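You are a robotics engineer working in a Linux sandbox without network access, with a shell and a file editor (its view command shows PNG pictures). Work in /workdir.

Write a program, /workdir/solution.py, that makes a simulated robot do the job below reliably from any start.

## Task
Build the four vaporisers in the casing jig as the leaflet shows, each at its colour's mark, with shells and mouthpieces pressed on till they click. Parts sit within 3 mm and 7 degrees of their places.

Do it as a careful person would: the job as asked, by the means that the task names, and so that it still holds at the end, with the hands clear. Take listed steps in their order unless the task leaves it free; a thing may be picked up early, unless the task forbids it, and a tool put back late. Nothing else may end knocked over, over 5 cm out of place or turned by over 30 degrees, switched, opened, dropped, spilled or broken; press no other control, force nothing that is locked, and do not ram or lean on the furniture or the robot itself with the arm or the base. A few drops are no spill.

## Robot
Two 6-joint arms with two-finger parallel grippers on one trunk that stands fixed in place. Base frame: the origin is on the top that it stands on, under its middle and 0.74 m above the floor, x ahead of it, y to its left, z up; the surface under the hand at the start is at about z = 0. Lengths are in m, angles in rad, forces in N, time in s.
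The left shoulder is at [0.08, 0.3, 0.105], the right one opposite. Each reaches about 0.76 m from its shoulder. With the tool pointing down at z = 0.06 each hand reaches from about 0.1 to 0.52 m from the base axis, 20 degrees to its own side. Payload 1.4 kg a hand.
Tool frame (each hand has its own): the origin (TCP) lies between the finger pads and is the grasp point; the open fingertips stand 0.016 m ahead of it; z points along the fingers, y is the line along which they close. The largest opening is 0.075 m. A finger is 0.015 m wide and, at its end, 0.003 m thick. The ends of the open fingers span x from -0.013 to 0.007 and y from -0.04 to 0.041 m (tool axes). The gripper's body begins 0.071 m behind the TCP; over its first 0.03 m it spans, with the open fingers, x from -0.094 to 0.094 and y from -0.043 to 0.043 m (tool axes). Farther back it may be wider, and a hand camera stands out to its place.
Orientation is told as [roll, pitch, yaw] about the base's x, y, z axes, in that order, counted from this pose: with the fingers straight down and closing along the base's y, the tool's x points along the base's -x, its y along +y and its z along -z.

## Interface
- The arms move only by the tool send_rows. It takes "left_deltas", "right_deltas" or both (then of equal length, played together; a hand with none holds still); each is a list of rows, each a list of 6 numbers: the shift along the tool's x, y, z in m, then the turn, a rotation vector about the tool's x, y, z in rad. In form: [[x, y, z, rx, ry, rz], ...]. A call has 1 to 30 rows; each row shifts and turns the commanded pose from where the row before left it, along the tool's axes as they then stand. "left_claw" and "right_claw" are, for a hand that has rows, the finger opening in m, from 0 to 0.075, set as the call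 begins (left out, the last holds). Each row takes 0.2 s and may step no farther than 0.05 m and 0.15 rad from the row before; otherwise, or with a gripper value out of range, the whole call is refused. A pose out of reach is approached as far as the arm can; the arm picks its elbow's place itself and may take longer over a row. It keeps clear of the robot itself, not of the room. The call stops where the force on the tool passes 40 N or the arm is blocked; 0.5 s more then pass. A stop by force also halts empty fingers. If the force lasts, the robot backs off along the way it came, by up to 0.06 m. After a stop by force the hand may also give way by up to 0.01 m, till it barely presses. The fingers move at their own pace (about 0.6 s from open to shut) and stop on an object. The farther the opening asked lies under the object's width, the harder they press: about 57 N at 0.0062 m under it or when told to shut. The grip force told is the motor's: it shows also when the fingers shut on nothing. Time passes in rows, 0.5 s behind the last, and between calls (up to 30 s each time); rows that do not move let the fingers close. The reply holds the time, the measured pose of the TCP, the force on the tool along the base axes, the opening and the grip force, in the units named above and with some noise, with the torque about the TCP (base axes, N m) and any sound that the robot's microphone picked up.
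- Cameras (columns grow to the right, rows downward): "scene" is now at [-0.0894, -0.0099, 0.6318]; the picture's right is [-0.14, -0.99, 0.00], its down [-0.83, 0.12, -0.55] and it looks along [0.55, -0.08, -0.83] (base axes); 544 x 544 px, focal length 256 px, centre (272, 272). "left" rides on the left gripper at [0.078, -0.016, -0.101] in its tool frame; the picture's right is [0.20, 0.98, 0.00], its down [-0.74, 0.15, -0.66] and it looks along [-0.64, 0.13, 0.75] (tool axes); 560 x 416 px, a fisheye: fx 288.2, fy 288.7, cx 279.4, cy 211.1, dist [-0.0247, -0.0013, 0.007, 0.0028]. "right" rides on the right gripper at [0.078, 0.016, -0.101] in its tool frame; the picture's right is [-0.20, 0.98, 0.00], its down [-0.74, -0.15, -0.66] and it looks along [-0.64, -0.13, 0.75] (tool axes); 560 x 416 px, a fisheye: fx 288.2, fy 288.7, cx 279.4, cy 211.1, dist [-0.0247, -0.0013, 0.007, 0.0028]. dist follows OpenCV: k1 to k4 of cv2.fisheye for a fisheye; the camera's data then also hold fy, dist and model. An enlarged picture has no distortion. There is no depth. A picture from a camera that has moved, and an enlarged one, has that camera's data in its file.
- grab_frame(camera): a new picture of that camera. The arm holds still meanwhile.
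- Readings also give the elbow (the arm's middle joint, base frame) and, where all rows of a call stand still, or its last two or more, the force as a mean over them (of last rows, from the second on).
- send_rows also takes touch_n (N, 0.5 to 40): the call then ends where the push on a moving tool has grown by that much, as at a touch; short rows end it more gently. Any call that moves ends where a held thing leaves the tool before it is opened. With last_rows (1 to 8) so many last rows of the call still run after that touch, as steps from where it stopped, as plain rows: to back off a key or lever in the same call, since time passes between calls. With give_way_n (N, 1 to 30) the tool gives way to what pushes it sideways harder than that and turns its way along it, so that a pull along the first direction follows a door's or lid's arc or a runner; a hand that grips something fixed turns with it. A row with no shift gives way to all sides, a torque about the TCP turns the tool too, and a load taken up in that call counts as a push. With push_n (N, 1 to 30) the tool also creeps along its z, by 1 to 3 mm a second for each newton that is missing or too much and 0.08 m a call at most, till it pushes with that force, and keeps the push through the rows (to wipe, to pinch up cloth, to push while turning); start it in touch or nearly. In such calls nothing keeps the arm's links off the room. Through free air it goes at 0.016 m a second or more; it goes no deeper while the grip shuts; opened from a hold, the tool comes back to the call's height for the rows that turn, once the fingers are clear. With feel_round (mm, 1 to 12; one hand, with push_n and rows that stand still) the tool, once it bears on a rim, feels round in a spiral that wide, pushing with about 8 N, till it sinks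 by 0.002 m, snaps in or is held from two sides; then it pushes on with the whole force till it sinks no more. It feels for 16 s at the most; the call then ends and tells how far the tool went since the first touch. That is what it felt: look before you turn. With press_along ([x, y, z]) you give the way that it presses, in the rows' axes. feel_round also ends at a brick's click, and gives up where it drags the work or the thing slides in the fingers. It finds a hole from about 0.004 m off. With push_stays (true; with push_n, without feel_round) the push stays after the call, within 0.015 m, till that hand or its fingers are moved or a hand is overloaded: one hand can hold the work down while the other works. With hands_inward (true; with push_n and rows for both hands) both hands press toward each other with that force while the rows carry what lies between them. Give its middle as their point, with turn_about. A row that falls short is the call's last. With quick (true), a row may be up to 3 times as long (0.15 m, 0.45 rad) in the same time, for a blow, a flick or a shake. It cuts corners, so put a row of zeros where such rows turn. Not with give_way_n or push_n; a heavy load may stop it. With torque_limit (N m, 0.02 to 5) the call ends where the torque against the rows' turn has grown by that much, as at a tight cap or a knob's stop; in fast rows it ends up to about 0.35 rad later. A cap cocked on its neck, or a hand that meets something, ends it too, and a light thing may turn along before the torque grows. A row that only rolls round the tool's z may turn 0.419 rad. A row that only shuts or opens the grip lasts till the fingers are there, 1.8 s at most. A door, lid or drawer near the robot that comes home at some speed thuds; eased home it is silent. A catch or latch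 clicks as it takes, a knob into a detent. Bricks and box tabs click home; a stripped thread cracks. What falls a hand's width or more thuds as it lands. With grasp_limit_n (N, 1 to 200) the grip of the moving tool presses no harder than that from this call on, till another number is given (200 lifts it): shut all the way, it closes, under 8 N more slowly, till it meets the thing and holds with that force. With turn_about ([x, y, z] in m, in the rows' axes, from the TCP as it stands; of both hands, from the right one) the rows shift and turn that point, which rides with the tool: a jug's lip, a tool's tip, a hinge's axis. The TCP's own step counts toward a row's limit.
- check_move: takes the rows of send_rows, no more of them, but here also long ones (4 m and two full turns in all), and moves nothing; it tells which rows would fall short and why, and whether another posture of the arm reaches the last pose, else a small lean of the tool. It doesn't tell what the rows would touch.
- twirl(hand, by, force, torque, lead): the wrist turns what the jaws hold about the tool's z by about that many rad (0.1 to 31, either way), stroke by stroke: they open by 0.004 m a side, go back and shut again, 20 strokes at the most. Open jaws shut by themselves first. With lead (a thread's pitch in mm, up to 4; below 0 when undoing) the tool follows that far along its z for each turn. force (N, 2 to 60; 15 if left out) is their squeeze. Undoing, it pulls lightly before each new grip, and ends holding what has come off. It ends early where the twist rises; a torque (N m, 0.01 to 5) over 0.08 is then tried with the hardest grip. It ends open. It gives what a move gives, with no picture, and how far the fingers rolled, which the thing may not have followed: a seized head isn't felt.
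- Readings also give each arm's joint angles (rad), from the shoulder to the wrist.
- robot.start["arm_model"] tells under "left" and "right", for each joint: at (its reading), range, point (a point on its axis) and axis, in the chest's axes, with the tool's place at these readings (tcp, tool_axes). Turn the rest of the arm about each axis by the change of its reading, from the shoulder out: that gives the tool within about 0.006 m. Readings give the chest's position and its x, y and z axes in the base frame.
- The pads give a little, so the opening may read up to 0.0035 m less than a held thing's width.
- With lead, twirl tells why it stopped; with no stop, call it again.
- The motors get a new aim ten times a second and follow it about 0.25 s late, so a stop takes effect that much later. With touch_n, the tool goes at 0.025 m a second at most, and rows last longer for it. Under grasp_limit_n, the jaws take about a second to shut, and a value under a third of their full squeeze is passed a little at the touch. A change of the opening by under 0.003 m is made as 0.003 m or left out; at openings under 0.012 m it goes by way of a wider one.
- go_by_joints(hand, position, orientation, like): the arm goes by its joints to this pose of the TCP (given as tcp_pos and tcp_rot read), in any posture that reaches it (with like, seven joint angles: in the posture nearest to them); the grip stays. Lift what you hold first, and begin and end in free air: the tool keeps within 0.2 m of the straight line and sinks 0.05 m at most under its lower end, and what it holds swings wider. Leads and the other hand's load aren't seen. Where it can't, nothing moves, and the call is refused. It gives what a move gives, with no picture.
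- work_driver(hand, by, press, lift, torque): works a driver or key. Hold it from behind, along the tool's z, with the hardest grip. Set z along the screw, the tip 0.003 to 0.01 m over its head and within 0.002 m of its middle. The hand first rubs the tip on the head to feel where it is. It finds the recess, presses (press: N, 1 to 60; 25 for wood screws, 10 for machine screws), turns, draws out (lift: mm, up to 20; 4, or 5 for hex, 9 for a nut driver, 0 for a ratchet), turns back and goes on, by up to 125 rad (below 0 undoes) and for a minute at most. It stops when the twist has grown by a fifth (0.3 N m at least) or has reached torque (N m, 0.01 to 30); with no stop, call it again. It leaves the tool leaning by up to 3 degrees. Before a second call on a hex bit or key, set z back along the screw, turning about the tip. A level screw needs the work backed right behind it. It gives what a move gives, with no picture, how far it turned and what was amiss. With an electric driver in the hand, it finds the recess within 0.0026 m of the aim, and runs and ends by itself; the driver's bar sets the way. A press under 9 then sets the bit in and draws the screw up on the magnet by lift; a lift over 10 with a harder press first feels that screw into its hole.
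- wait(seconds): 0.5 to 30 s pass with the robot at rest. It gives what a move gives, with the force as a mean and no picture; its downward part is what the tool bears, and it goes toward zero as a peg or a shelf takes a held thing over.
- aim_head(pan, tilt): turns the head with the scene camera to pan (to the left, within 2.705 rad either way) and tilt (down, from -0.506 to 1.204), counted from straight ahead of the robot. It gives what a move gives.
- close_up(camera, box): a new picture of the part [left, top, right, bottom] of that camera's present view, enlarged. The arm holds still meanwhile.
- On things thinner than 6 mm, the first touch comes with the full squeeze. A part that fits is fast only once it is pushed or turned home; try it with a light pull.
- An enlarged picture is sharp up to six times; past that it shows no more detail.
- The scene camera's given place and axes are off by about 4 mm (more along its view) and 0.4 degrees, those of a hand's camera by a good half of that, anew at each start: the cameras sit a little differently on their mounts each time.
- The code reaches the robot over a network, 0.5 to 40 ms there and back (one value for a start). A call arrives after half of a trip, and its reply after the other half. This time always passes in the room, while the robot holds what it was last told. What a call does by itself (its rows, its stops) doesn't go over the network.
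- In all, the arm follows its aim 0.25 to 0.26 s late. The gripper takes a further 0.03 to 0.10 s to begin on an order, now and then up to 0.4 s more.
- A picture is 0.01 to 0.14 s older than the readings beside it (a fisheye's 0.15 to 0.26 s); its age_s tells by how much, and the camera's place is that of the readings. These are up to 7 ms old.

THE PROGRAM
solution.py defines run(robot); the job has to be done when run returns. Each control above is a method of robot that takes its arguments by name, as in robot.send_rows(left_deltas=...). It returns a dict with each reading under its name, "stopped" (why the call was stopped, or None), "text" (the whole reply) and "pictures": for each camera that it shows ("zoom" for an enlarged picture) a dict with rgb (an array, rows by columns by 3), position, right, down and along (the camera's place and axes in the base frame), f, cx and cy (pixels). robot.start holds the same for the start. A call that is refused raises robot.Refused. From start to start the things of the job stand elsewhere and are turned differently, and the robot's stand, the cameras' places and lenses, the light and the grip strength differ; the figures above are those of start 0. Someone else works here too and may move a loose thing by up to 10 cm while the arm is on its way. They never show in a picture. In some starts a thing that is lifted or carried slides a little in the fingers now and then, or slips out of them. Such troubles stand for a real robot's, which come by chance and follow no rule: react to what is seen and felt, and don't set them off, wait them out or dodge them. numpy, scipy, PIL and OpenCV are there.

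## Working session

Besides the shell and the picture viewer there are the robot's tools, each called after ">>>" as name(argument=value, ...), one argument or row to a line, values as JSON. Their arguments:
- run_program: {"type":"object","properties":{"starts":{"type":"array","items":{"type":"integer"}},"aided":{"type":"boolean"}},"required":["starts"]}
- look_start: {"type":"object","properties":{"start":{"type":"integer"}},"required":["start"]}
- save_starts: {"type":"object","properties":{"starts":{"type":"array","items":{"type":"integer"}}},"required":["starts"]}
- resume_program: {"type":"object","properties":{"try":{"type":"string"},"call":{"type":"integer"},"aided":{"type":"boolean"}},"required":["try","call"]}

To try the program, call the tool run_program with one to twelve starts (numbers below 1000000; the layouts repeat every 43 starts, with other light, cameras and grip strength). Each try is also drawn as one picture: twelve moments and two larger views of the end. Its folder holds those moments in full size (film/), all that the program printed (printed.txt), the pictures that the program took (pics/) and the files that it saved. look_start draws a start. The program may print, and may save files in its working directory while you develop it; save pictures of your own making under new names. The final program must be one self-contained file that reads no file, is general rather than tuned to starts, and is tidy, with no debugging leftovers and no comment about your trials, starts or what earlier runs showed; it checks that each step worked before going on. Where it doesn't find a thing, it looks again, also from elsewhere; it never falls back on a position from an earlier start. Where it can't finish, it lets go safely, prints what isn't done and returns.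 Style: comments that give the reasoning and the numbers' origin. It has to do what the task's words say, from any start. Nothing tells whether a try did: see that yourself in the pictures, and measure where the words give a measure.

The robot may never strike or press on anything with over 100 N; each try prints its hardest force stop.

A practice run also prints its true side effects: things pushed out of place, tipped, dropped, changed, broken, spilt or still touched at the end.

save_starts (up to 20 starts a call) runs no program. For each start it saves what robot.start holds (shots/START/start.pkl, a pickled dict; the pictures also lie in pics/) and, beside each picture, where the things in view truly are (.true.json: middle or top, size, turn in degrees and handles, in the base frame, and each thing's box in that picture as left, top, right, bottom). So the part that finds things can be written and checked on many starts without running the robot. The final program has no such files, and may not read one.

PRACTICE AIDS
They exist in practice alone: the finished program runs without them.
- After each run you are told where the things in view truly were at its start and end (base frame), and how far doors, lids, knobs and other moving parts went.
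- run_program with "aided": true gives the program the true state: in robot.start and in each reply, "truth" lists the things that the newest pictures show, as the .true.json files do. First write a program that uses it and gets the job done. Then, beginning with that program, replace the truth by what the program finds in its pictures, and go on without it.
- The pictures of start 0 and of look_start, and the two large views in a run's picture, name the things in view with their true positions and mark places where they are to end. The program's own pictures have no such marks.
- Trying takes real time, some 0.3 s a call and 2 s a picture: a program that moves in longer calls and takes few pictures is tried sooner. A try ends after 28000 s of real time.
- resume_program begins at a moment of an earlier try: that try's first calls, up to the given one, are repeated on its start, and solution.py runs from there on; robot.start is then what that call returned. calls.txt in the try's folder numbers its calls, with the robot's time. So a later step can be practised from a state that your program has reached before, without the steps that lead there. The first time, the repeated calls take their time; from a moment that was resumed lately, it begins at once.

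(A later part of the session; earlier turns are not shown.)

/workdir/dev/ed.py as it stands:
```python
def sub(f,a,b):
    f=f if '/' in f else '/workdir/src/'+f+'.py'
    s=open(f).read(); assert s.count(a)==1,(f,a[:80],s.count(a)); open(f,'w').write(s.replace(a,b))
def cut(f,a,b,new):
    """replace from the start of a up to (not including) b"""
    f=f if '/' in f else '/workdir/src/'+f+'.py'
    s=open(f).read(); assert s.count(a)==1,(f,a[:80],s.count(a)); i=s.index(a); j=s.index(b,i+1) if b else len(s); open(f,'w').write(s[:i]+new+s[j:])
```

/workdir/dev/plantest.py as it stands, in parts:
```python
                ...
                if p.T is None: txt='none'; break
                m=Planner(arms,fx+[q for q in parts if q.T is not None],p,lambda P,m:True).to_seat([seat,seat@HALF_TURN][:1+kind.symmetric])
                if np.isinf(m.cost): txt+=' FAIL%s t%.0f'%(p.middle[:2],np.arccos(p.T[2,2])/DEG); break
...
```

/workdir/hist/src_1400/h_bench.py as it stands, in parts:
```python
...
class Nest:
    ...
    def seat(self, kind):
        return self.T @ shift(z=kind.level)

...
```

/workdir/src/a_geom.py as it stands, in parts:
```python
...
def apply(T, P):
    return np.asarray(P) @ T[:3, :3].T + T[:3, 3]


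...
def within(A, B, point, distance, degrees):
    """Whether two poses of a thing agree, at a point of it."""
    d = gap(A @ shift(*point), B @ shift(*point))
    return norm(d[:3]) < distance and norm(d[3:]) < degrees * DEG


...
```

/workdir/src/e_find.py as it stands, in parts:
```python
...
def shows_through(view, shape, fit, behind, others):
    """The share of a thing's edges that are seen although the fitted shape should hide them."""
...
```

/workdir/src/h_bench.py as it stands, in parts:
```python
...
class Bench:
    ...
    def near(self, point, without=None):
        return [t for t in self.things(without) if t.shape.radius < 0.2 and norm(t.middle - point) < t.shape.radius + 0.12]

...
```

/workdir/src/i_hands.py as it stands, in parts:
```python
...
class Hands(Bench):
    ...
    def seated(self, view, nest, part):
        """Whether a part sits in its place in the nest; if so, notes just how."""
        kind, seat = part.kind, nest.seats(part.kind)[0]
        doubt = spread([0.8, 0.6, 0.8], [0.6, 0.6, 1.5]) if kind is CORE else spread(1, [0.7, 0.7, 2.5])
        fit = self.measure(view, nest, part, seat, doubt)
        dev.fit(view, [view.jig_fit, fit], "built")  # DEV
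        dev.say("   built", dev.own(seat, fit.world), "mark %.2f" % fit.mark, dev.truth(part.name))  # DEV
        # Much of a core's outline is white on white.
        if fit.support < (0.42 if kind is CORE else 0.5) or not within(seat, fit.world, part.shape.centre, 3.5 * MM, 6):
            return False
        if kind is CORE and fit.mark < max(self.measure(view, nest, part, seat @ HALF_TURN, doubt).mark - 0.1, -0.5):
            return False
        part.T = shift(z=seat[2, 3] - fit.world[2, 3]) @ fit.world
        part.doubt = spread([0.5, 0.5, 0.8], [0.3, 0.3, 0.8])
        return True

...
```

```bash
cd /workdir; export OMP_NUM_THREADS=1 OPENBLAS_NUM_THREADS=1; python3 - <<'E'
import sys; sys.path[:0]=['dev','src']
from ed import *
sub('i_hands','''        if fit.support < (0.42 if kind is CORE else 0.5) or not within(seat, fit.world, part.shape.centre, 3.5 * MM, 6):
            return False
''','''        if fit.support < (0.42 if kind is CORE else 0.55) or not within(seat, fit.world, part.shape.centre, 3.5 * MM, 6):
            return False
        if shows_through(view, part.shape, fit, self.jig, self.near(seat[:3, 3], part) + view.screens) > 0.55:
            return False
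''')
sub('dev/plantest.py',"lambda P,m:True","lambda P,m:(lambda x,y,_:-0.37+m<x<0.52-m and y+m<(0.225 if abs(x)<0.21+m else 0.4))(*apply(inv(J),P))")
E
ls /tmp/lay*.pkl; (python3 dev/plantest.py 0 1 2 3 5 6 > /tmp/p1.txt 2>&1 &) ; python3 dev/plantest.py 7 10 11 12 13 14 > /tmp/p2.txt 2>&1; sleep 15; cat /tmp/p1.txt /tmp/p2.txt | grep -vE "end c|top s" | cut -c1-250;  cat /tmp/p1.txt /tmp/p2.txt | grep -E "(end c|top s).*(FAIL|>)"
```

```text
/tmp/lay0.pkl
/tmp/lay1.pkl
/tmp/lay10.pkl
/tmp/lay11.pkl
/tmp/lay12.pkl
/tmp/lay13.pkl
/tmp/lay14.pkl
/tmp/lay2.pkl
/tmp/lay3.pkl
/tmp/lay5.pkl
/tmp/lay6.pkl
/tmp/lay7.pkl
start 0 [ 0.25 -0.06]
   core l2.6 w18 a66>t0>l0.0 w18 a12 | r0.1 w18 a12 | r0.0 w18 a12 | r1.8 w18 a12
   shell l4.1 w38 a48>t0>l0.3 w24 a12 | l1.0 w24 a12 | r2.7 w38 a54>t0>r0.4 w24 a12 | l5.4 w38 a90>t90>r2.6 w38 a42>t0>r0.5 w24 a12
   mouth r6.3 w38 a126>t111>l3.9 w38 a60>t24>r0.3 w10 a12 | r3.8 w38 a60>t24>r0.1 w10 a12 | r6.4 w38 a114>t111>r3.5 w38 a72>t24>r0.1 w10 a12 | r4.4 w38 a60>t24>r0.2 w10 a12
   time 80
start 1 [ 0.31 -0.01]
   core l3.0 w18 a72>t0>l0.0 w18 a12 | l0.0 w18 a12 | l0.4 w32 a12 | r0.0 w18 a12
   shell r2.6 w38 a42>t0>l0.4 w24 a12 | r4.7 w38 a48>t0>l0.6 w24 a12 | l1.1 w24 a12 | l2.8 w38 a48>t0>r0.4 w24 a12
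   mouth r6.8 w38 a126>t111>r3.8 w38 a72>t24>l0.2 w10 a12 | r3.7 w38 a60>t24>l0.2 w10 a12 | r3.7 w38 a60>t24>r0.2 w10 a12 | r6.1 w38 a114>t111>r3.5 w38 a72>t24>r0.2 w10 a12
   time 69
start 2 [0.31 0.04]
   core none | r0.1 w18 a12 | l0.0 w18 a12 | l0.0 w18 a12
   shell l0.6 w38 a12 | r6.5 w38 a138>t90>l2.7 w38 a48>t0>l0.5 w24 a12 | l2.9 w38 a42>t0>l0.7 w24 a12 |  FAIL[0.35 0.36] t90
   mouth r6.3 w38 a144>t111>l3.7 w38 a60>t24>l0.2 w10 a12 | r3.9 w38 a60>t24>l0.2 w10 a12 | r4.3 w38 a60>t24>l0.3 w10 a12 | r4.1 w38 a60>t24>r0.2 w10 a12
   time 67
start 3 [ 0.3  -0.21]
   core r0.0 w18 a12 | r0.4 w32 a12 | r3.2 w32 a66>t0>r0.0 w18 a12 | r1.9 w18 a18
   shell l3.0 w38 a54>t0>r0.4 w24 a12 | r2.6 w38 a48>t0>r0.5 w24 a12 | r5.5 w38 a84>t90>r2.7 w38 a60>t0>r0.6 w38 a12 | l5.9 w38 a102>t90>r2.8 w38 a66>t0>r0.6 w38 a12
   mouth r3.8 w38 a60>t24>r0.2 w10 a12 | r0.2 w10 a12 | r0.4 w10 a12 | r6.3 w38 a102>t111>r4.0 w38 a60>t24>r0.7 w38 a12
   time 55
start 5 [ 0.3  -0.21]
   core l0.1 w18 a18 | l1.9 w18 a36>t0>r0.0 w18 a12 | r6.5 w32 a84>t86>l2.8 w32 a42>t0>r0.0 w18 a12 | r0.0 w18 a12
   shell r5.9 w38 a96>t90>l2.4 w38 a42>t0>r0.4 w24 a12 | r5.4 w38 a84>t90>r2.6 w38 a48>t0>r0.5 w24 a12 | r0.6 w38 a12 | r2.7 w38 a54>t0>r0.6 w38 a12
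   mouth r3.7 w38 a60>t24>r0.2 w10 a12 | r6.2 w38 a120>t111>r3.6 w38 a60>t24>r0.2 w10 a12 | r0.4 w10 a12 | r5.9 w38 a72>t24>r0.7 w38 a12
   time 62
start 6 [0.25 0.04]
   core r0.1 w18 a18 | r3.0 w32 a66>t0>r0.0 w18 a12 | r0.6 w18 a6 | r2.9 w32 a54>t0>r0.0 w18 a12
   shell l6.0 w38 a102>t90>r2.4 w38 a54>t0>l0.3 w24 a12 | l2.9 w38 a72>t0>l0.3 w24 a12 | l8.0 w38 a84>t90>l3.8 w38 a48>t0>l0.4 w24 a12 | l5.3 w38 a90>t90>l2.9 w38 a54>t0>r0.3 w24 a12
   mouth l4.6 w38 a60>t24>l0.1 w10 a12 | r0.6 w10 a12 | l6.2 w38 a132>t111>r4.5 w38 a60>t24>l0.1 w10 a12 | l6.0 w38 a150>t111>r3.5 w38 a60>t24>r0.1 w10 a12
   time 106
start 7 [0.3  0.09]
   core l0.2 w18 a6 | l0.0 w18 a12 | l0.0 w18 a12 | r3.0 w32 a72>t0>l0.0 w18 a12
   shell l2.8 w38 a48>t0>l0.6 w24 a12 | l5.3 w38 a90>t90>l2.9 w38 a66>t0>l0.4 w24 a12 | l5.4 w38 a90>t90>l3.5 w38 a48>t0>l0.4 w24 a12 | l5.7 w38 a96>t90>l3.2 w38 a66>t0>l0.7 w24 a12
   mouth r6.4 w38 a72>t111>r3.6 w38 a60>t24>l0.2 w10 a12 | r2.3 w24 a18 | l4.9 w38 a60>t24>l0.2 w10 a12 | l4.3 w38 a60>t24>r0.3 w10 a12
   time 70
start 10 [0.3  0.04]
   core l0.0 w18 a12 | l0.8 w32 a6 | l0.0 w18 a12 | l5.2 w32 a72>t86>l2.4 w32 a48
   shell l4.9 w38 a60>t0>l0.4 w24 a12 | l2.5 w38 a42>t0>l0.4 w24 a12 | l3.1 w38 a42>t0>l0.7 w24 a12 | l2.8 w38 a48>t0>r0.5 w24 a12
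   mouth r6.1 w38 a108>t111>r3.7 w38 a60>t24>l0.2 w10 a12 | r6.3 w38 a120>t111>r3.7 w38 a72>t24>l0.2 w10 a12 | l8.3 w38 a120>t111>r3.6 w38 a60>t24>l0.3 w10 a12 | r0.2 w10 a12
   time 76
start 11 [ 0.25 -0.01]
   core l0.1 w18 a18 | r1.1 w32 a12 | r0.0 w18 a12 | l0.1 w18 a12
   shell l2.9 w38 a54>t0>l0.3 w24 a12 | r3.2 w38 a54>t0>l0.3 w24 a12 | r3.2 w38 a48>t0>r0.3 w24 a12 | l5.8 w38 a96>t90>r2.9 w38 a54>t0>r0.3 w24 a12
   mouth r6.5 w38 a132>t111>r3.7 w38 a72>t24>l0.1 w10 a12 | r6.1 w38 a114>t111>r3.6 w38 a60>t24>r0.2 w10 a12 | r6.2 w38 a90>t111>r3.6 w38 a60>t24>r0.1 w10 a12 | r3.7 w38 a60>t24>r0.1 w10 a12
   time 95
start 12 [0.3  0.09]
   core l0.0 w18 a12 | r0.7 w32 a24 | l2.7 w18 a12>t0>l0.1 w18 a6 | l0.2 w18 a12
   shell l4.3 w38 a66>t0>l0.6 w24 a12 | l2.8 w38 a48>t0>l0.4 w24 a12 | l0.5 w24 a12 |  FAIL[0.41 0.4 ] t90
   mouth r3.7 w38 a60>t24>l0.2 w10 a12 | r3.6 w38 a60>t24>l0.1 w10 a12 | r6.2 w38 a102>t111>r3.5 w38 a60>t24>l0.2 w10 a12 | r3.7 w38 a60>t24>r0.3 w10 a12
   time 66
start 13 [ 0.25 -0.11]
   core r2.5 w18 a60>t0>l0.0 w18 a12 | r0.0 w18 a12 | l0.1 w18 a18 | r0.0 w18 a12
   shell l5.3 w38 a90>t90>l2.8 w38 a60>t0>l0.5 w24 a12 | r2.8 w38 a60>t0>r0.3 w24 a12 | r2.8 w38 a66>t0>r0.4 w24 a12 |  FAIL[0.31 0.21] t92
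   mouth r6.4 w38 a96>t111>r3.9 w38 a60>t24>r0.1 w10 a12 | r6.0 w38 a114>t111>r3.5 w38 a60>t24>r0.1 w10 a12 | r6.1 w38 a60>t24>r0.1 w10 a12 | r6.6 w38 a96>t111>r3.8 w38 a60>t24>r0.3 w10 a12
   time 84
start 14 [0.3  0.09]
   core none | r0.7 w32 a30 | l2.0 w18 a6 | l0.1 w18 a6
   shell l5.8 w38 a90>t90>l2.9 w38 a66>t0>l0.6 w24 a12 | l5.6 w38 a96>t90>r2.5 w38 a48>t0>l0.4 w24 a12 | l0.4 w24 a12 |  FAIL[0.56 0.38] t90
   mouth r6.3 w38 a102>t111>r3.7 w38 a72>t24>l0.2 w10 a12 | r6.2 w38 a156>t111>r4.1 w38 a72>t24>l0.2 w10 a12 | r4.2 w38 a60>t24>l0.2 w10 a12 | r6.4 w38 a114>t111>r3.9 w38 a60>t24>l0.3 w10 a12
   time 79
   top s l1.4 w10 a6 | r1.5 w10 a6 | l1.8 w10 a18 | r3.9 w16 a18>t0>r1.4 w10 a6
   end c l-0.2 w24 a0 | l0.1 w24 a0 |  FAIL[0.16 0.29] t0 | none
   top s l1.6 w10 a0 | r1.8 w10 a18 | l1.5 w10 a12 | r4.6 w16 a36>t0>r1.5 w10 a12
   end c r0.2 w38 a6 | l1.6 w38 a6>t0>r-0.0 w24 a12 | r-0.2 w24 a0 | r-0.1 w24 a6
   end c l-0.2 w24 a0 | l0.2 w38 a0 |  FAIL[0.16 0.3 ] t0 | l0.3 w24 a18
   top s r3.0 w10 a18>t0>l1.4 w10 a6 | l1.5 w10 a6 | l1.6 w10 a12 | r1.5 w10 a12
   top s l1.4 w10 a6 | l1.5 w10 a6 | l1.5 w10 a6 | l3.7 w10 a48>t0>r1.5 w10 a12
   top s r1.5 w10 a12 | r1.4 w10 a6 | l3.8 w16 a48>t0>r1.4 w10 a6 | r1.5 w10 a6
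```

```bash
cd /workdir; ls; wc -l src/*.py; cat dev/cfg.py; cat solution.py
```

```text
dev
hist
mont.py
pics
runs
shots
solution.py
src
start0
   113 src/a_geom.py
   103 src/b_shape.py
   183 src/c_parts.py
   271 src/d_view.py
   109 src/devlog.py
   278 src/e_find.py
   364 src/f_arm.py
   412 src/g_plan.py
   303 src/h_bench.py
   373 src/i_hands.py
   165 src/j_job.py
  2674 total
LIMIT=400; EXPERIMENT='exp_body'
import sys; sys.path[:0]=['/workdir/src','/workdir/dev']
import traceback, devlog as dev, j_job
def run(robot):
    robot=dev.begin(robot)
    try:
        if dev.CFG.get('RESUME'): __import__(dev.CFG['EXPERIMENT']).run(*dev.resume())
        elif dev.CFG.get('EXPERIMENT'): __import__(dev.CFG['EXPERIMENT']).run(robot)
        else: j_job.run(robot)
    except dev.OverTime: dev.say('OVER TIME'); print('over time')
    except Exception: dev.say(traceback.format_exc()); print(traceback.format_exc()[-600:])
```

```bash
cd /workdir; cat src/g_plan.py
```

```text
from f_arm import *  # DEV


# ---------------------------------------------------------------------------
# Planning: the robot as balls, routes between postures, and the choice of grips.
# ---------------------------------------------------------------------------
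def finger_balls():
    """Balls (x, y, z, radius) that fill one finger; y counts from the opening."""
    sections, balls = np.array(FINGER[::-1], float).T, []
    for z, count in ((14.5, 4), (11, 5), (6, 5), (0, 5), (-8, 5), (-18, 5), (-30, 5), (-43, 5), (-58, 6)):
        x0, x1, y0, y1 = (np.interp(z, sections[0], column) for column in sections[1:])
        r = (y1 - y0) / 2
        balls += [(x, y0 + r, z, r) for x in np.linspace(x0 + r, x1 - r, count)]
    # The corners that meet the bench first when the hand leans.
    return np.array(balls + [(-8.4, 1.4, 15, 1), (6, 1.4, 15, 1), (6, 2, 8, 1.5), (-89, 12, -57, 7)]) * MM


FINGER_BALLS = finger_balls()
# The gripper's body and motor, and the camera on its strut (y as for the right hand).
BODY_BALLS = np.array([(x, y, -88, 22) for x in (-77, -45, -13) for y in (-28, 0, 28)]
                      + [(-44, 0, -120, 40), (20, 4, -118, 20), (52, 10, -112, 18), (81, 16, -107, 20)]) * MM
# Link, and a ball in its frame: the upper arm first, then elbow, forearm and wrist.
LINK_BALLS = [(1, (0, 0, z), 46) for z in (70, 135, 200)] + [(2, (0, 0, 0), 56), (2, (-55, 0, 20), 50)] \
    + [(2, (-60, 0, z), 46) for z in (90, 165)] + [(3, (0, 0, 0), 50), (3, (-40, 0, 70), 45), (4, (0, 0, 10), 45)]
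# The head's pole leans back from its foot between the arms.
POLE_BALLS = np.array([(5 - 0.28 * z, 0, z, 40) for z in range(30, 620, 45)] + [(-100, 0, 650, 90)]) * MM
FAR = 40 * MM  # more room than this counts as free


def hand_balls(opening, side):
    """The hand's balls in the tool's frame, for one opening or a stack of them."""
    finger = FINGER_BALLS + np.asarray(opening)[..., None, None] / 2 * [0, 1, 0, 0]
    body = np.broadcast_to(BODY_BALLS * [1, -side, 1, 1], finger.shape[:-2] + BODY_BALLS.shape)
    return np.concatenate([finger, finger * [1, -1, 1, 1], body], -2)


def placed(T, balls):
    """Balls moved by stacks of poses."""
    P = balls[..., :3] @ np.swapaxes(T[..., :3, :3], -1, -2) + T[..., None, :3, 3]
    return np.concatenate([P, np.broadcast_to(balls[..., 3:], P.shape[:-1] + (1,))], -1)


def arm_balls(arm, Q, hand):
    frames = link_frames(arm.foot, Q)
    links = [placed(frames[link], np.array([[*at, r]]) * MM) for link, at, r in LINK_BALLS]
    return np.concatenate(links + [placed(frames[-1], hand)], -2)


def foot_balls(arm):
    return placed(arm.foot, np.array([(0, 0, -75, 50), (0, 0, -40, 50), (15, 0, 0, 55)]) * MM)


def room_among(things, balls):
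    """How far each ball is from the nearest thing, up to FAR."""
    flat = balls.reshape(-1, 4)
    P, r = np.ascontiguousarray(flat[:, :3]), flat[:, 3]
    room = np.full(len(P), FAR)
    if len(P) and things:
        reach = cdist([t.middle for t in things], P) - r
        for thing, distance in zip(things, reach):
            near = np.flatnonzero(distance < thing.shape.radius + FAR)
            if len(near):
                distance = thing.shape.distance(apply(inv(thing.T), P[near])) - r[near]
                room[near] = np.minimum(room[near], distance)
    return room.reshape(balls.shape[:-1])


class Space:
    """What one arm has to keep clear of while the other is parked."""

    def __init__(self, arm, other, things, floor=0.0):
        self.arm, self.things, self.floor = arm, list(things), floor
        parked = arm_balls(other, PARKED, BODY_BALLS)
        self.robot = np.vstack([POLE_BALLS, foot_balls(other), parked])

    def rooms(self, Q, opening, load=None):
        """For each posture, the room to things and the room over the bench.

        `load` is the held shape with its pose in the tool's frame.
        """
        hand = hand_balls(opening, self.arm.side)
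        if load is not None:
            points = apply(load[1], load[0].points[::len(load[0].points) // 70])
            hand = np.vstack([hand, np.c_[points, np.full(len(points), MM)]])
        balls = arm_balls(self.arm, Q, hand)
        flat, n = balls.reshape(-1, 4), len(LINK_BALLS)
        apart = (cdist(flat[:, :3], self.robot[:, :3]) - self.robot[:, 3]).min(1) - flat[:, 3]
        own = np.concatenate([np.broadcast_to(foot_balls(self.arm), Q.shape[:-1] + (3, 4)), balls[..., :3, :]], -2)
        tip = balls[..., n - 3:, None, :]
        fold = np.linalg.norm(tip[..., :3] - own[..., None, :, :3], axis=-1) - tip[..., 3] - own[..., None, :, 3]
        # The robot's own guard against meeting itself mostly steps in at under 12 mm between these balls.
        room = np.min([room_among(self.things, balls).min(-1), apart.reshape(balls.shape[:-1]).min(-1) - 12 * MM,
                       fold.min((-1, -2)) - 12 * MM, self.arm.from_barred(Q) - 20 * MM], axis=0)
        return room, (balls[..., n - 7:, 2] - balls[..., n - 7:, 3]).min(-1) - self.floor

    def room(self, Q, opening, load=None):
        return np.minimum(*self.rooms(Q, opening, load))

    def route(self, start, goal, opening, load, rng):
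        """Postures, one per row, from start to goal; the rows are short where room is scarce."""
        ends = np.array([start, goal])
        end_room = np.maximum(self.room(ends, opening, load), MM)
        raised = joints_for(self.arm.foot, np.array([shift(z=z) @ T for T in link_frames(self.arm.foot, ends)[-1]
                                                     for z in (0.02, 0.045, 0.08, 0.13)]))
        edges = {}

        def edge(a, b):
            key = a.tobytes() + b.tobytes()
            if key not in edges:
                Q = np.linspace(a, b, 2 + int(norm((b - a) * REACH) / (12 * MM)))
                edges[key] = Q, self.room(Q, opening, load)
            return edges[key]

        # Corners are cut and the arm trails by some mm, so 25 mm is asked for, less near the ends.
        for care, count in ((1, 30), (1, 70), (0.6, 70), (0.3, 120)):
            share = rng.choice([0, 1, *rng.random(3)], (4 * count, 1))
            picks = start + share * (goal - start) + [0, -0.2, -0.15, 0, 0, 0] \
                + rng.normal(size=(4 * count, 6)) * 0.3 * rng.random((4 * count, 1)) ** 0.5 * count / 50
            picks = np.vstack([raised, picks, PARKED])
            picks = picks[np.isfinite(self.arm.strain(picks))]
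            nodes = np.vstack([ends, picks[self.room(picks, opening, load) > 0.7 * care * end_room.min()][:count]])
            length = cdist(nodes * REACH, nodes * REACH) + 0.04
            for _ in range(3 * count):
                total, before = dijkstra(length, indices=1, return_predecessors=True)
                if np.isinf(total[0]):
                    break
                stops = [0]
                while stops[-1] != 1:
                    stops.append(before[stops[-1]])
                for i, j in zip(stops, stops[1:]):
                    Q, room = edge(nodes[i], nodes[j])
                    away = cdist(Q * REACH, ends * REACH)
                    need = care * np.minimum((0.7 * end_room + 0.25 * away).min(1), 25 * MM)
                    if ((room < need) & (away.min(1) > 8 * MM)).any():
                        length[i, j] = length[j, i] = np.inf
                        break
                else:
                    legs = [edge(nodes[i], nodes[j]) for i, j in zip(stops, stops[1:])]
                    return self.timed(np.vstack([leg[0] for leg in legs]), np.concatenate([leg[1] for leg in legs]))
        raise Trouble(f"no free way for the {self.arm.hand} arm")

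    def timed(self, Q, room):
        """A densely sampled way as rows, each within the interface's limits."""
        T = link_frames(self.arm.foot, Q)[-1]
        turn = Rotation.from_matrix(np.swapaxes(T[:-1, :3, :3], 1, 2) @ T[1:, :3, :3]).magnitude()
        rows = np.max([np.linalg.norm(np.diff(T[:, :3, 3], axis=0), axis=1) / 0.046, turn / 0.14,
                       np.linalg.norm(np.diff(Q, axis=0) * REACH, axis=1)
                       / np.clip(1.6 * room[1:], 14 * MM, 64 * MM)], axis=0)
        clock = np.r_[0, np.cumsum(rows + 1e-9)]
        ticks = np.linspace(0, clock[-1], int(np.ceil(clock[-1])) + 1)[1:]
        return np.array([np.interp(ticks, clock, q) for q in Q.T]).T

    def vantages(self, point, distances, rng, count=2500):
        """Free postures from which the hand's camera sees the point beyond the fingers."""
        arm = self.arm
        sight = -unit(rng.normal(size=(count, 3)) * [1, 1, 0] * 0.5 + UP)
        right = unit(np.cross(sight, rng.normal(size=(count, 3))))
        C = np.zeros((count, 4, 4)) + np.eye(4)
        # The fingers fill the picture's lower half, so the point is kept 18 degrees above its middle.
        C[:, :3, :3] = np.stack([right, np.cross(sight, right), sight], -1) @ rx(-18 * DEG)
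        C[:, :3, 3] = point - sight * rng.uniform(*distances, (count, 1))
        Q = joints_for(arm.foot, C @ inv(arm.mount))
        keep = np.flatnonzero(arm.strain(Q) < 0.3)[:200]
        Q, eye = Q[keep], C[keep, :3, 3]
        ray = point + np.linspace(0.2, 0.9, 12)[:, None, None] * (eye - point)
        foot = foot_balls(arm)
        clear = room_among(self.things, np.concatenate([ray, np.zeros(ray.shape[:2] + (1,))], -1)).min(0) > 10 * MM
        clear &= (np.linalg.norm(ray[:, :, None] - foot[:, :3], axis=-1) > foot[:, 3]).all((0, 2))
        return Q[clear & (self.room(Q, arm.opening) > 22 * MM)]


TIP = FINGER[0][0] * MM  # the fingertips, ahead of the TCP
BACK = 32 * MM  # from this far back the hand looks at a part, and so far it withdraws
LIFT = 25 * MM
HOVER = 14 * MM  # over what a part goes onto, the hand first looks from this height
SPARES = ((7 * MM, 0.0), (4 * MM, 0.25), (2.2 * MM, 0.9))  # room between finger and part, and its cost


class Grips:
    """Ways to hold a part: poses G of the tool in the part's frame, the widths between the jaws,
    the heights in the part that they close on, and what each costs."""

    def __init__(self, G, width, height, cost):
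        self.G, self.width, self.height, self.cost = G, width, height, cost
        self.lean = np.arccos(np.clip(-G[:, 2, 2], -1, 1))
        self.family = np.unique(G[:, :3, :3].round(3).reshape(-1, 9) + 0.0, axis=0, return_inverse=True)[1].ravel()
        self.balls = placed(G, hand_balls(width, 1))

    def plus(self, G, width):
        """These and, last, a grip that a hand has now but that cannot be taken anew."""
        return Grips(np.r_[self.G, [G]], np.r_[self.width, width], np.r_[self.height, 0], np.r_[self.cost, np.inf])


@functools.lru_cache
def grips_of(kind):
    """A hold is (axis that the fingers close along, width, heights of its middle, cost, bites),
    a bite being how far the tips pass that middle. The tool may come from any side about the axis."""
    holds = {CAP: [(1, 24, [7.5], -0.4, [0.5]), (0, 38, [7.5], 0, [0.5]),
                   (1, 19.5, [14.5], 1.4, [1, 0]), (0, 33.7, [14.5], 1.8, [1, 0])],
             CORE: [(1, 18.4, [57, 63], 0, [8, 4, 1.5]), (0, 31.6, [57, 63], 0.4, [8, 4, 1.5])],
             SHELL: [(1, 24, [60, 48, 36], 0, [7, 3]), (0, 38, [60, 66, 48, 36], 0.4, [7, 3])],
             SEAL: [(1, 9.6, [10.5], 0, [4, 2, 0.5]), (0, 16, [10.5], 0.4, [4, 2, 0.5])],
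             MOUTHPIECE: [(1, 10.4, [26], 0, [4, 2]), (0, 23, [24.5], 1.2, [4, 2]),
                          (0, 38, [9], 0.3, [6, 4, 2]), (1, 24, [9], 0.5, [2, 0.5])]}
    found, shape = [], next(iter(kind.shapes.values()))
    for axis, width, heights, cost, bites in holds[kind]:
        for height, bite, angle, flip in itertools.product(heights, bites, np.arange(-180, 180, 6) * DEG, (1, -1)):
            y = flip * np.eye(3)[axis]
            z = -rot(y * angle) @ UP
            G = pose(np.array([np.cross(y, z), y, z]).T, height * MM * UP + (bite * MM - TIP) * z)
            # Fingers that go 1 mm too deep must still not meet a wider piece of the part.
            balls = placed(G @ shift(z=MM), hand_balls((width + 0.8) * MM, 1))
            if (shape.distance(balls[:, :3]) > balls[:, 3]).all():
                shallow = 0.8 * (max(bites) - bite) / max(max(bites) - min(bites), 1)
                found.append((G, width * MM, height * MM, cost + shallow + 0.02 * abs(height - heights[0])))
    return Grips(*(np.array(column) for column in zip(*found)))


class Move:
    """One carry: which arm takes the part with which grip, and in which pose it lets it go.

    `rest` is the pose that the part then settles in on the bench, None if it is built in.
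    """

    def __init__(self, cost=np.inf, planner=None, arm=None, grip=0, target=None, release=0.0, rest=None):
        self.cost, self.arm, self.target, self.rest = cost, arm, target, rest
        self.begun = False  # the part stands on its seat already, and is not to be lifted
        if planner:
            self.part, grips = planner.part, planner.grips
            self.G, self.width, self.height = grips.G[grip], grips.width[grip], grips.height[grip]
            self.opening, self.release = self.width + 2 * planner.picks[arm][1][grip], self.width + 2 * release


def cheapest(moves):
    return min(moves, key=lambda move: move.cost, default=Move())


class Planner:
    """Chooses grips and, where one grip will not do, places to set the part down between them.

    Costs come as one number for each grip, inf where that grip cannot be had.
    """

    REGRIP = 1.5  # the cost of setting a part down and taking it again

    def __init__(self, arms, things, part, zone, width=0.0):
        """`width` is that of the grip, where a hand already holds the part."""
        self.arms, self.part, self.zone, self.grips = arms, part, zone, grips_of(part.kind)
        self.holder = next((arm for arm in arms if arm.held is part), None)
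        if self.holder:
            self.grips = self.grips.plus(inv(self.holder.in_hand), width)
        self.things = [t for t in things if t is not part]
        self.jig = next(t for t in things if t.shape is JIG)
        self.spaces = {arm: Space(arm, other, self.things) for arm, other in zip(arms, arms[::-1])}

    def above_bench(self, T):
        balls = self.grips.balls
        return (balls[..., :3] @ T[2, :3] + T[2, 3] - balls[..., 3]).min(-1) > 1.2 * MM

    def rate(self, arm, T, wanted=True, rise=LIFT):
        """The cost of each wanted grip on the part at T, and the spare opening that it has there."""
        cost, spare = np.full(len(self.grips.G), np.inf), np.zeros(len(self.grips.G))
        index = np.flatnonzero(wanted & self.above_bench(T))
        tool = T @ self.grips.G[index]
        stops = [tool, tool @ shift(z=-BACK / 3), tool @ shift(z=-BACK), shift(z=rise / 2) @ tool, shift(z=rise) @ tool]
        Q = joints_for(arm.foot, np.array(stops))
        strain = arm.strain(Q).max(0)
        again = np.isfinite(strain)
        for extra, price in SPARES:
            index, Q, strain = index[again], Q[:, again], strain[again]
            if len(index) == 0:
                break
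            room, floor = (r.min(0) for r in self.spaces[arm].rooms(Q, self.grips.width[index] + 2 * extra))
            now = price + strain + 2 * ramp(-room, -7 * MM, -MM) ** 2 + 0.5 * ramp(-floor, -3 * MM, -MM)
            better = (room > 1.2 * MM) & (floor > MM) & (now < cost[index])
            cost[index[better]], spare[index[better]] = now[better], extra
            again = (room < 7 * MM) & (room > -8 * MM)
        return cost, spare

    def picks(self):
        """For each arm, the cost of each grip on the part as it is, and the spare opening for it."""
        picks, G = {}, self.grips.G
        for arm in self.arms:
            if self.holder:
                picks[arm] = np.where(np.isinf(self.grips.cost) & (arm is self.holder), 0, np.inf), np.zeros(len(G))
                continue
            cost, spare = self.rate(arm, self.part.T)
            for failed in (grip for hand, grip in self.part.failed if hand is arm):
                cost += 1.5 * ramp((G[:, :3, :3] * failed[:3, :3]).sum((1, 2)), 2.6, 3)  # like it within 37 degrees
            picks[arm] = cost + self.grips.cost, spare
        return picks

    def can_pick(self):
        return any(np.isfinite(cost).any() for cost, _ in self.picks.values())

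    def builds(self, seats):
        """(arm, seat, costs, spares) for each arm and each way round that the part may sit."""
        kind, builds = self.part.kind, []
        for arm, T in itertools.product(self.arms, seats):
            cost, spare = self.rate(arm, shift(z=kind.drop) @ T, self.grips.lean < kind.lean, kind.rise + HOVER)
            # The wrist is soft: a push goes straight down only if the wrist stands over the part.
            wrist = levers(link_frames(arm.foot, joints_for(arm.foot, T @ self.grips.G)), T[:3, 3])[:, 3:, 2]
            builds.append((arm, T, cost + np.nan_to_num(wrist ** 2).sum(1) / kind.lever ** 2, spare))
        return builds

    def spots(self):
        """Free places on the bench, the roomiest first, with what each costs."""
        xy = np.stack(np.meshgrid(np.arange(0.1, 0.48, 0.015), np.arange(-0.5, 0.5, 0.015)), -1).reshape(-1, 2)
        xy = xy[[self.zone((x, y, 0), 40 * MM) for x, y in xy]]
        room = room_among(self.things, np.c_[xy, np.full(len(xy), 5 * MM), np.full(len(xy), 28 * MM)])
        chosen = []
        for i in np.argsort(-room, kind="stable")[:(room > 0).sum()]:
            if np.linalg.norm(xy[chosen] - xy[i], axis=1).min(initial=1) > 0.05:
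                chosen.append(i)
        # Short carries are the safer ones.
        way = sum(np.linalg.norm(xy[chosen] - t.middle[:2], axis=1) for t in (self.part, self.jig))
        return xy[chosen], 0.6 * (1 - room[chosen] / FAR) + 0.7 * (way - norm((self.part.middle - self.jig.middle)[:2]))

    def places(self):
        """Poses to let the part go in, the poses that it then comes to rest in, and their costs."""
        kind, shape, found = self.part.kind, self.part.shape, []
        xy, prices = self.spots()
        for R, tilt, price in kind.ways_down:
            held, down = resting(shape, rx(tilt) @ R, np.zeros(2)), resting(shape, R, np.zeros(2))
            down[:2, 3] += (apply(held, shape.corners) - apply(down, shape.corners))[np.argmin(shape.corners @ held[2, :3]), :2] * [0, 1]
            for (x, y), extra in zip(xy, prices):
                for yaw in np.arange(0, 360, 30) * DEG:
                    T = pose(rz(yaw), (x, y, 0))
                    found.append((T @ held, T @ down, price + extra))
        return [np.array(column) for column in zip(*found)]

    def table(self, arm, places):
        """The cost of each grip at each of many places, with no look at the things around.

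        Grips that differ only by some millimetres along the part are reckoned as one.
        """
        table = np.full((len(places), len(self.grips.G)), np.inf, np.float32)
        tilts = np.round(places[:, 2, :3], 3)
        for tilt in np.unique(tilts, axis=0):
            rows = np.flatnonzero((tilts == tilt).all(1))
            usable = np.flatnonzero(self.above_bench(places[rows[0]]))
            _, first, same = np.unique(self.grips.family[usable], return_index=True, return_inverse=True)
            tool = places[rows, None] @ self.grips.G[usable[first]]
            strain = arm.strain(joints_for(arm.foot, np.array([tool, tool @ shift(z=-BACK)]))).max(0)
            table[np.ix_(rows, usable)] = strain[:, same]
        return table

    def by_way_of(self, builds=None, away_from=()):
        """The best move to a free place, with what it costs to go on from there to the `builds`."""
        held, down, price = self.places
        price = price + self.REGRIP + sum(6 * ramp(-np.linalg.norm((down[:, :3, 3] - P)[:, :2], axis=1), -0.17, -0.1)
                                          for P in away_from)
        puts = {arm: self.table(arm, held) for arm in self.arms}
        onward, after = {}, 0.0
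        if builds:
            takes = {arm: self.table(arm, down) + self.grips.cost for arm in self.arms}
            onward = {arm: np.min([cost for a, _, cost, _ in builds if a is arm], axis=0) for arm in self.arms}
            for further in (True, True, False):  # it may have to be set down twice more
                after = np.min([(takes[arm] + onward[arm]).min(1) for arm in self.arms], axis=0)
                if further:
                    onward = {arm: np.minimum(onward[arm], (puts[arm] + (price + after + 1)[:, None]).min(0))
                              for arm in self.arms}
        hoped = np.min([(puts[arm] + self.picks[arm][0]).min(1) for arm in self.arms], axis=0) + price + after
        best = Move()
        for tried in range(80):
            k = hoped.argmin()
            if hoped[k] >= best.cost - 0.2 or (tried > 10 and np.isfinite(best.cost)):
                break
            rest = np.inf if builds else 0
            for arm, cost in onward.items():
                hope = takes[arm][k] + cost
                wanted = np.isfinite(hope) & (hope <= np.sort(hope)[50])
                rest = min(rest, (self.rate(arm, down[k], wanted)[0] + self.grips.cost + cost).min())
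            for arm in self.arms if np.isfinite(rest) else ():
                cost = self.picks[arm][0]
                hope = puts[arm][k] + cost
                put, release = self.rate(arm, held[k], np.isfinite(hope) & (hope <= np.sort(hope)[50]))
                total = cost + put + price[k] + rest
                i = total.argmin()
                best = cheapest([best, Move(total[i], self, arm, i, held[k], release[i], down[k])])
            # What was wrong with this place is likely to be wrong with its neighbours, too.
            hoped += 0.15 * (np.linalg.norm(held[:, :3, 3] - held[k, :3, 3], axis=1) < 0.04)
            hoped[k] = np.inf
        return best

    def straight_in(self, builds):
        """The best move that builds the part in with one grip."""
        moves = []
        for arm, T, cost, release in builds:
            total = self.picks[arm][0] + cost
            i = total.argmin()
            moves.append(Move(total[i], self, arm, i, T, release[i]))
        return cheapest(moves)

    def to_seat(self, seats):
        """The first move of the best way to build the part in; its cost is inf if there is none."""
        if not self.can_pick():
            return Move()
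        builds = self.builds(seats)
        move = self.straight_in(builds)
        if move.cost > self.REGRIP + 1 and any(np.isfinite(cost).any() for _, _, cost, _ in builds):
            return cheapest([move, self.by_way_of(builds)])
        return move

    def aside(self, seats, away_from=()):
        """The best move to a free place; if it can be, one from which the part can be built in later."""
        if not self.can_pick():
            return Move()
        move = self.by_way_of(self.builds(seats), away_from)
        return move if np.isfinite(move.cost) else self.by_way_of(None, away_from)
```

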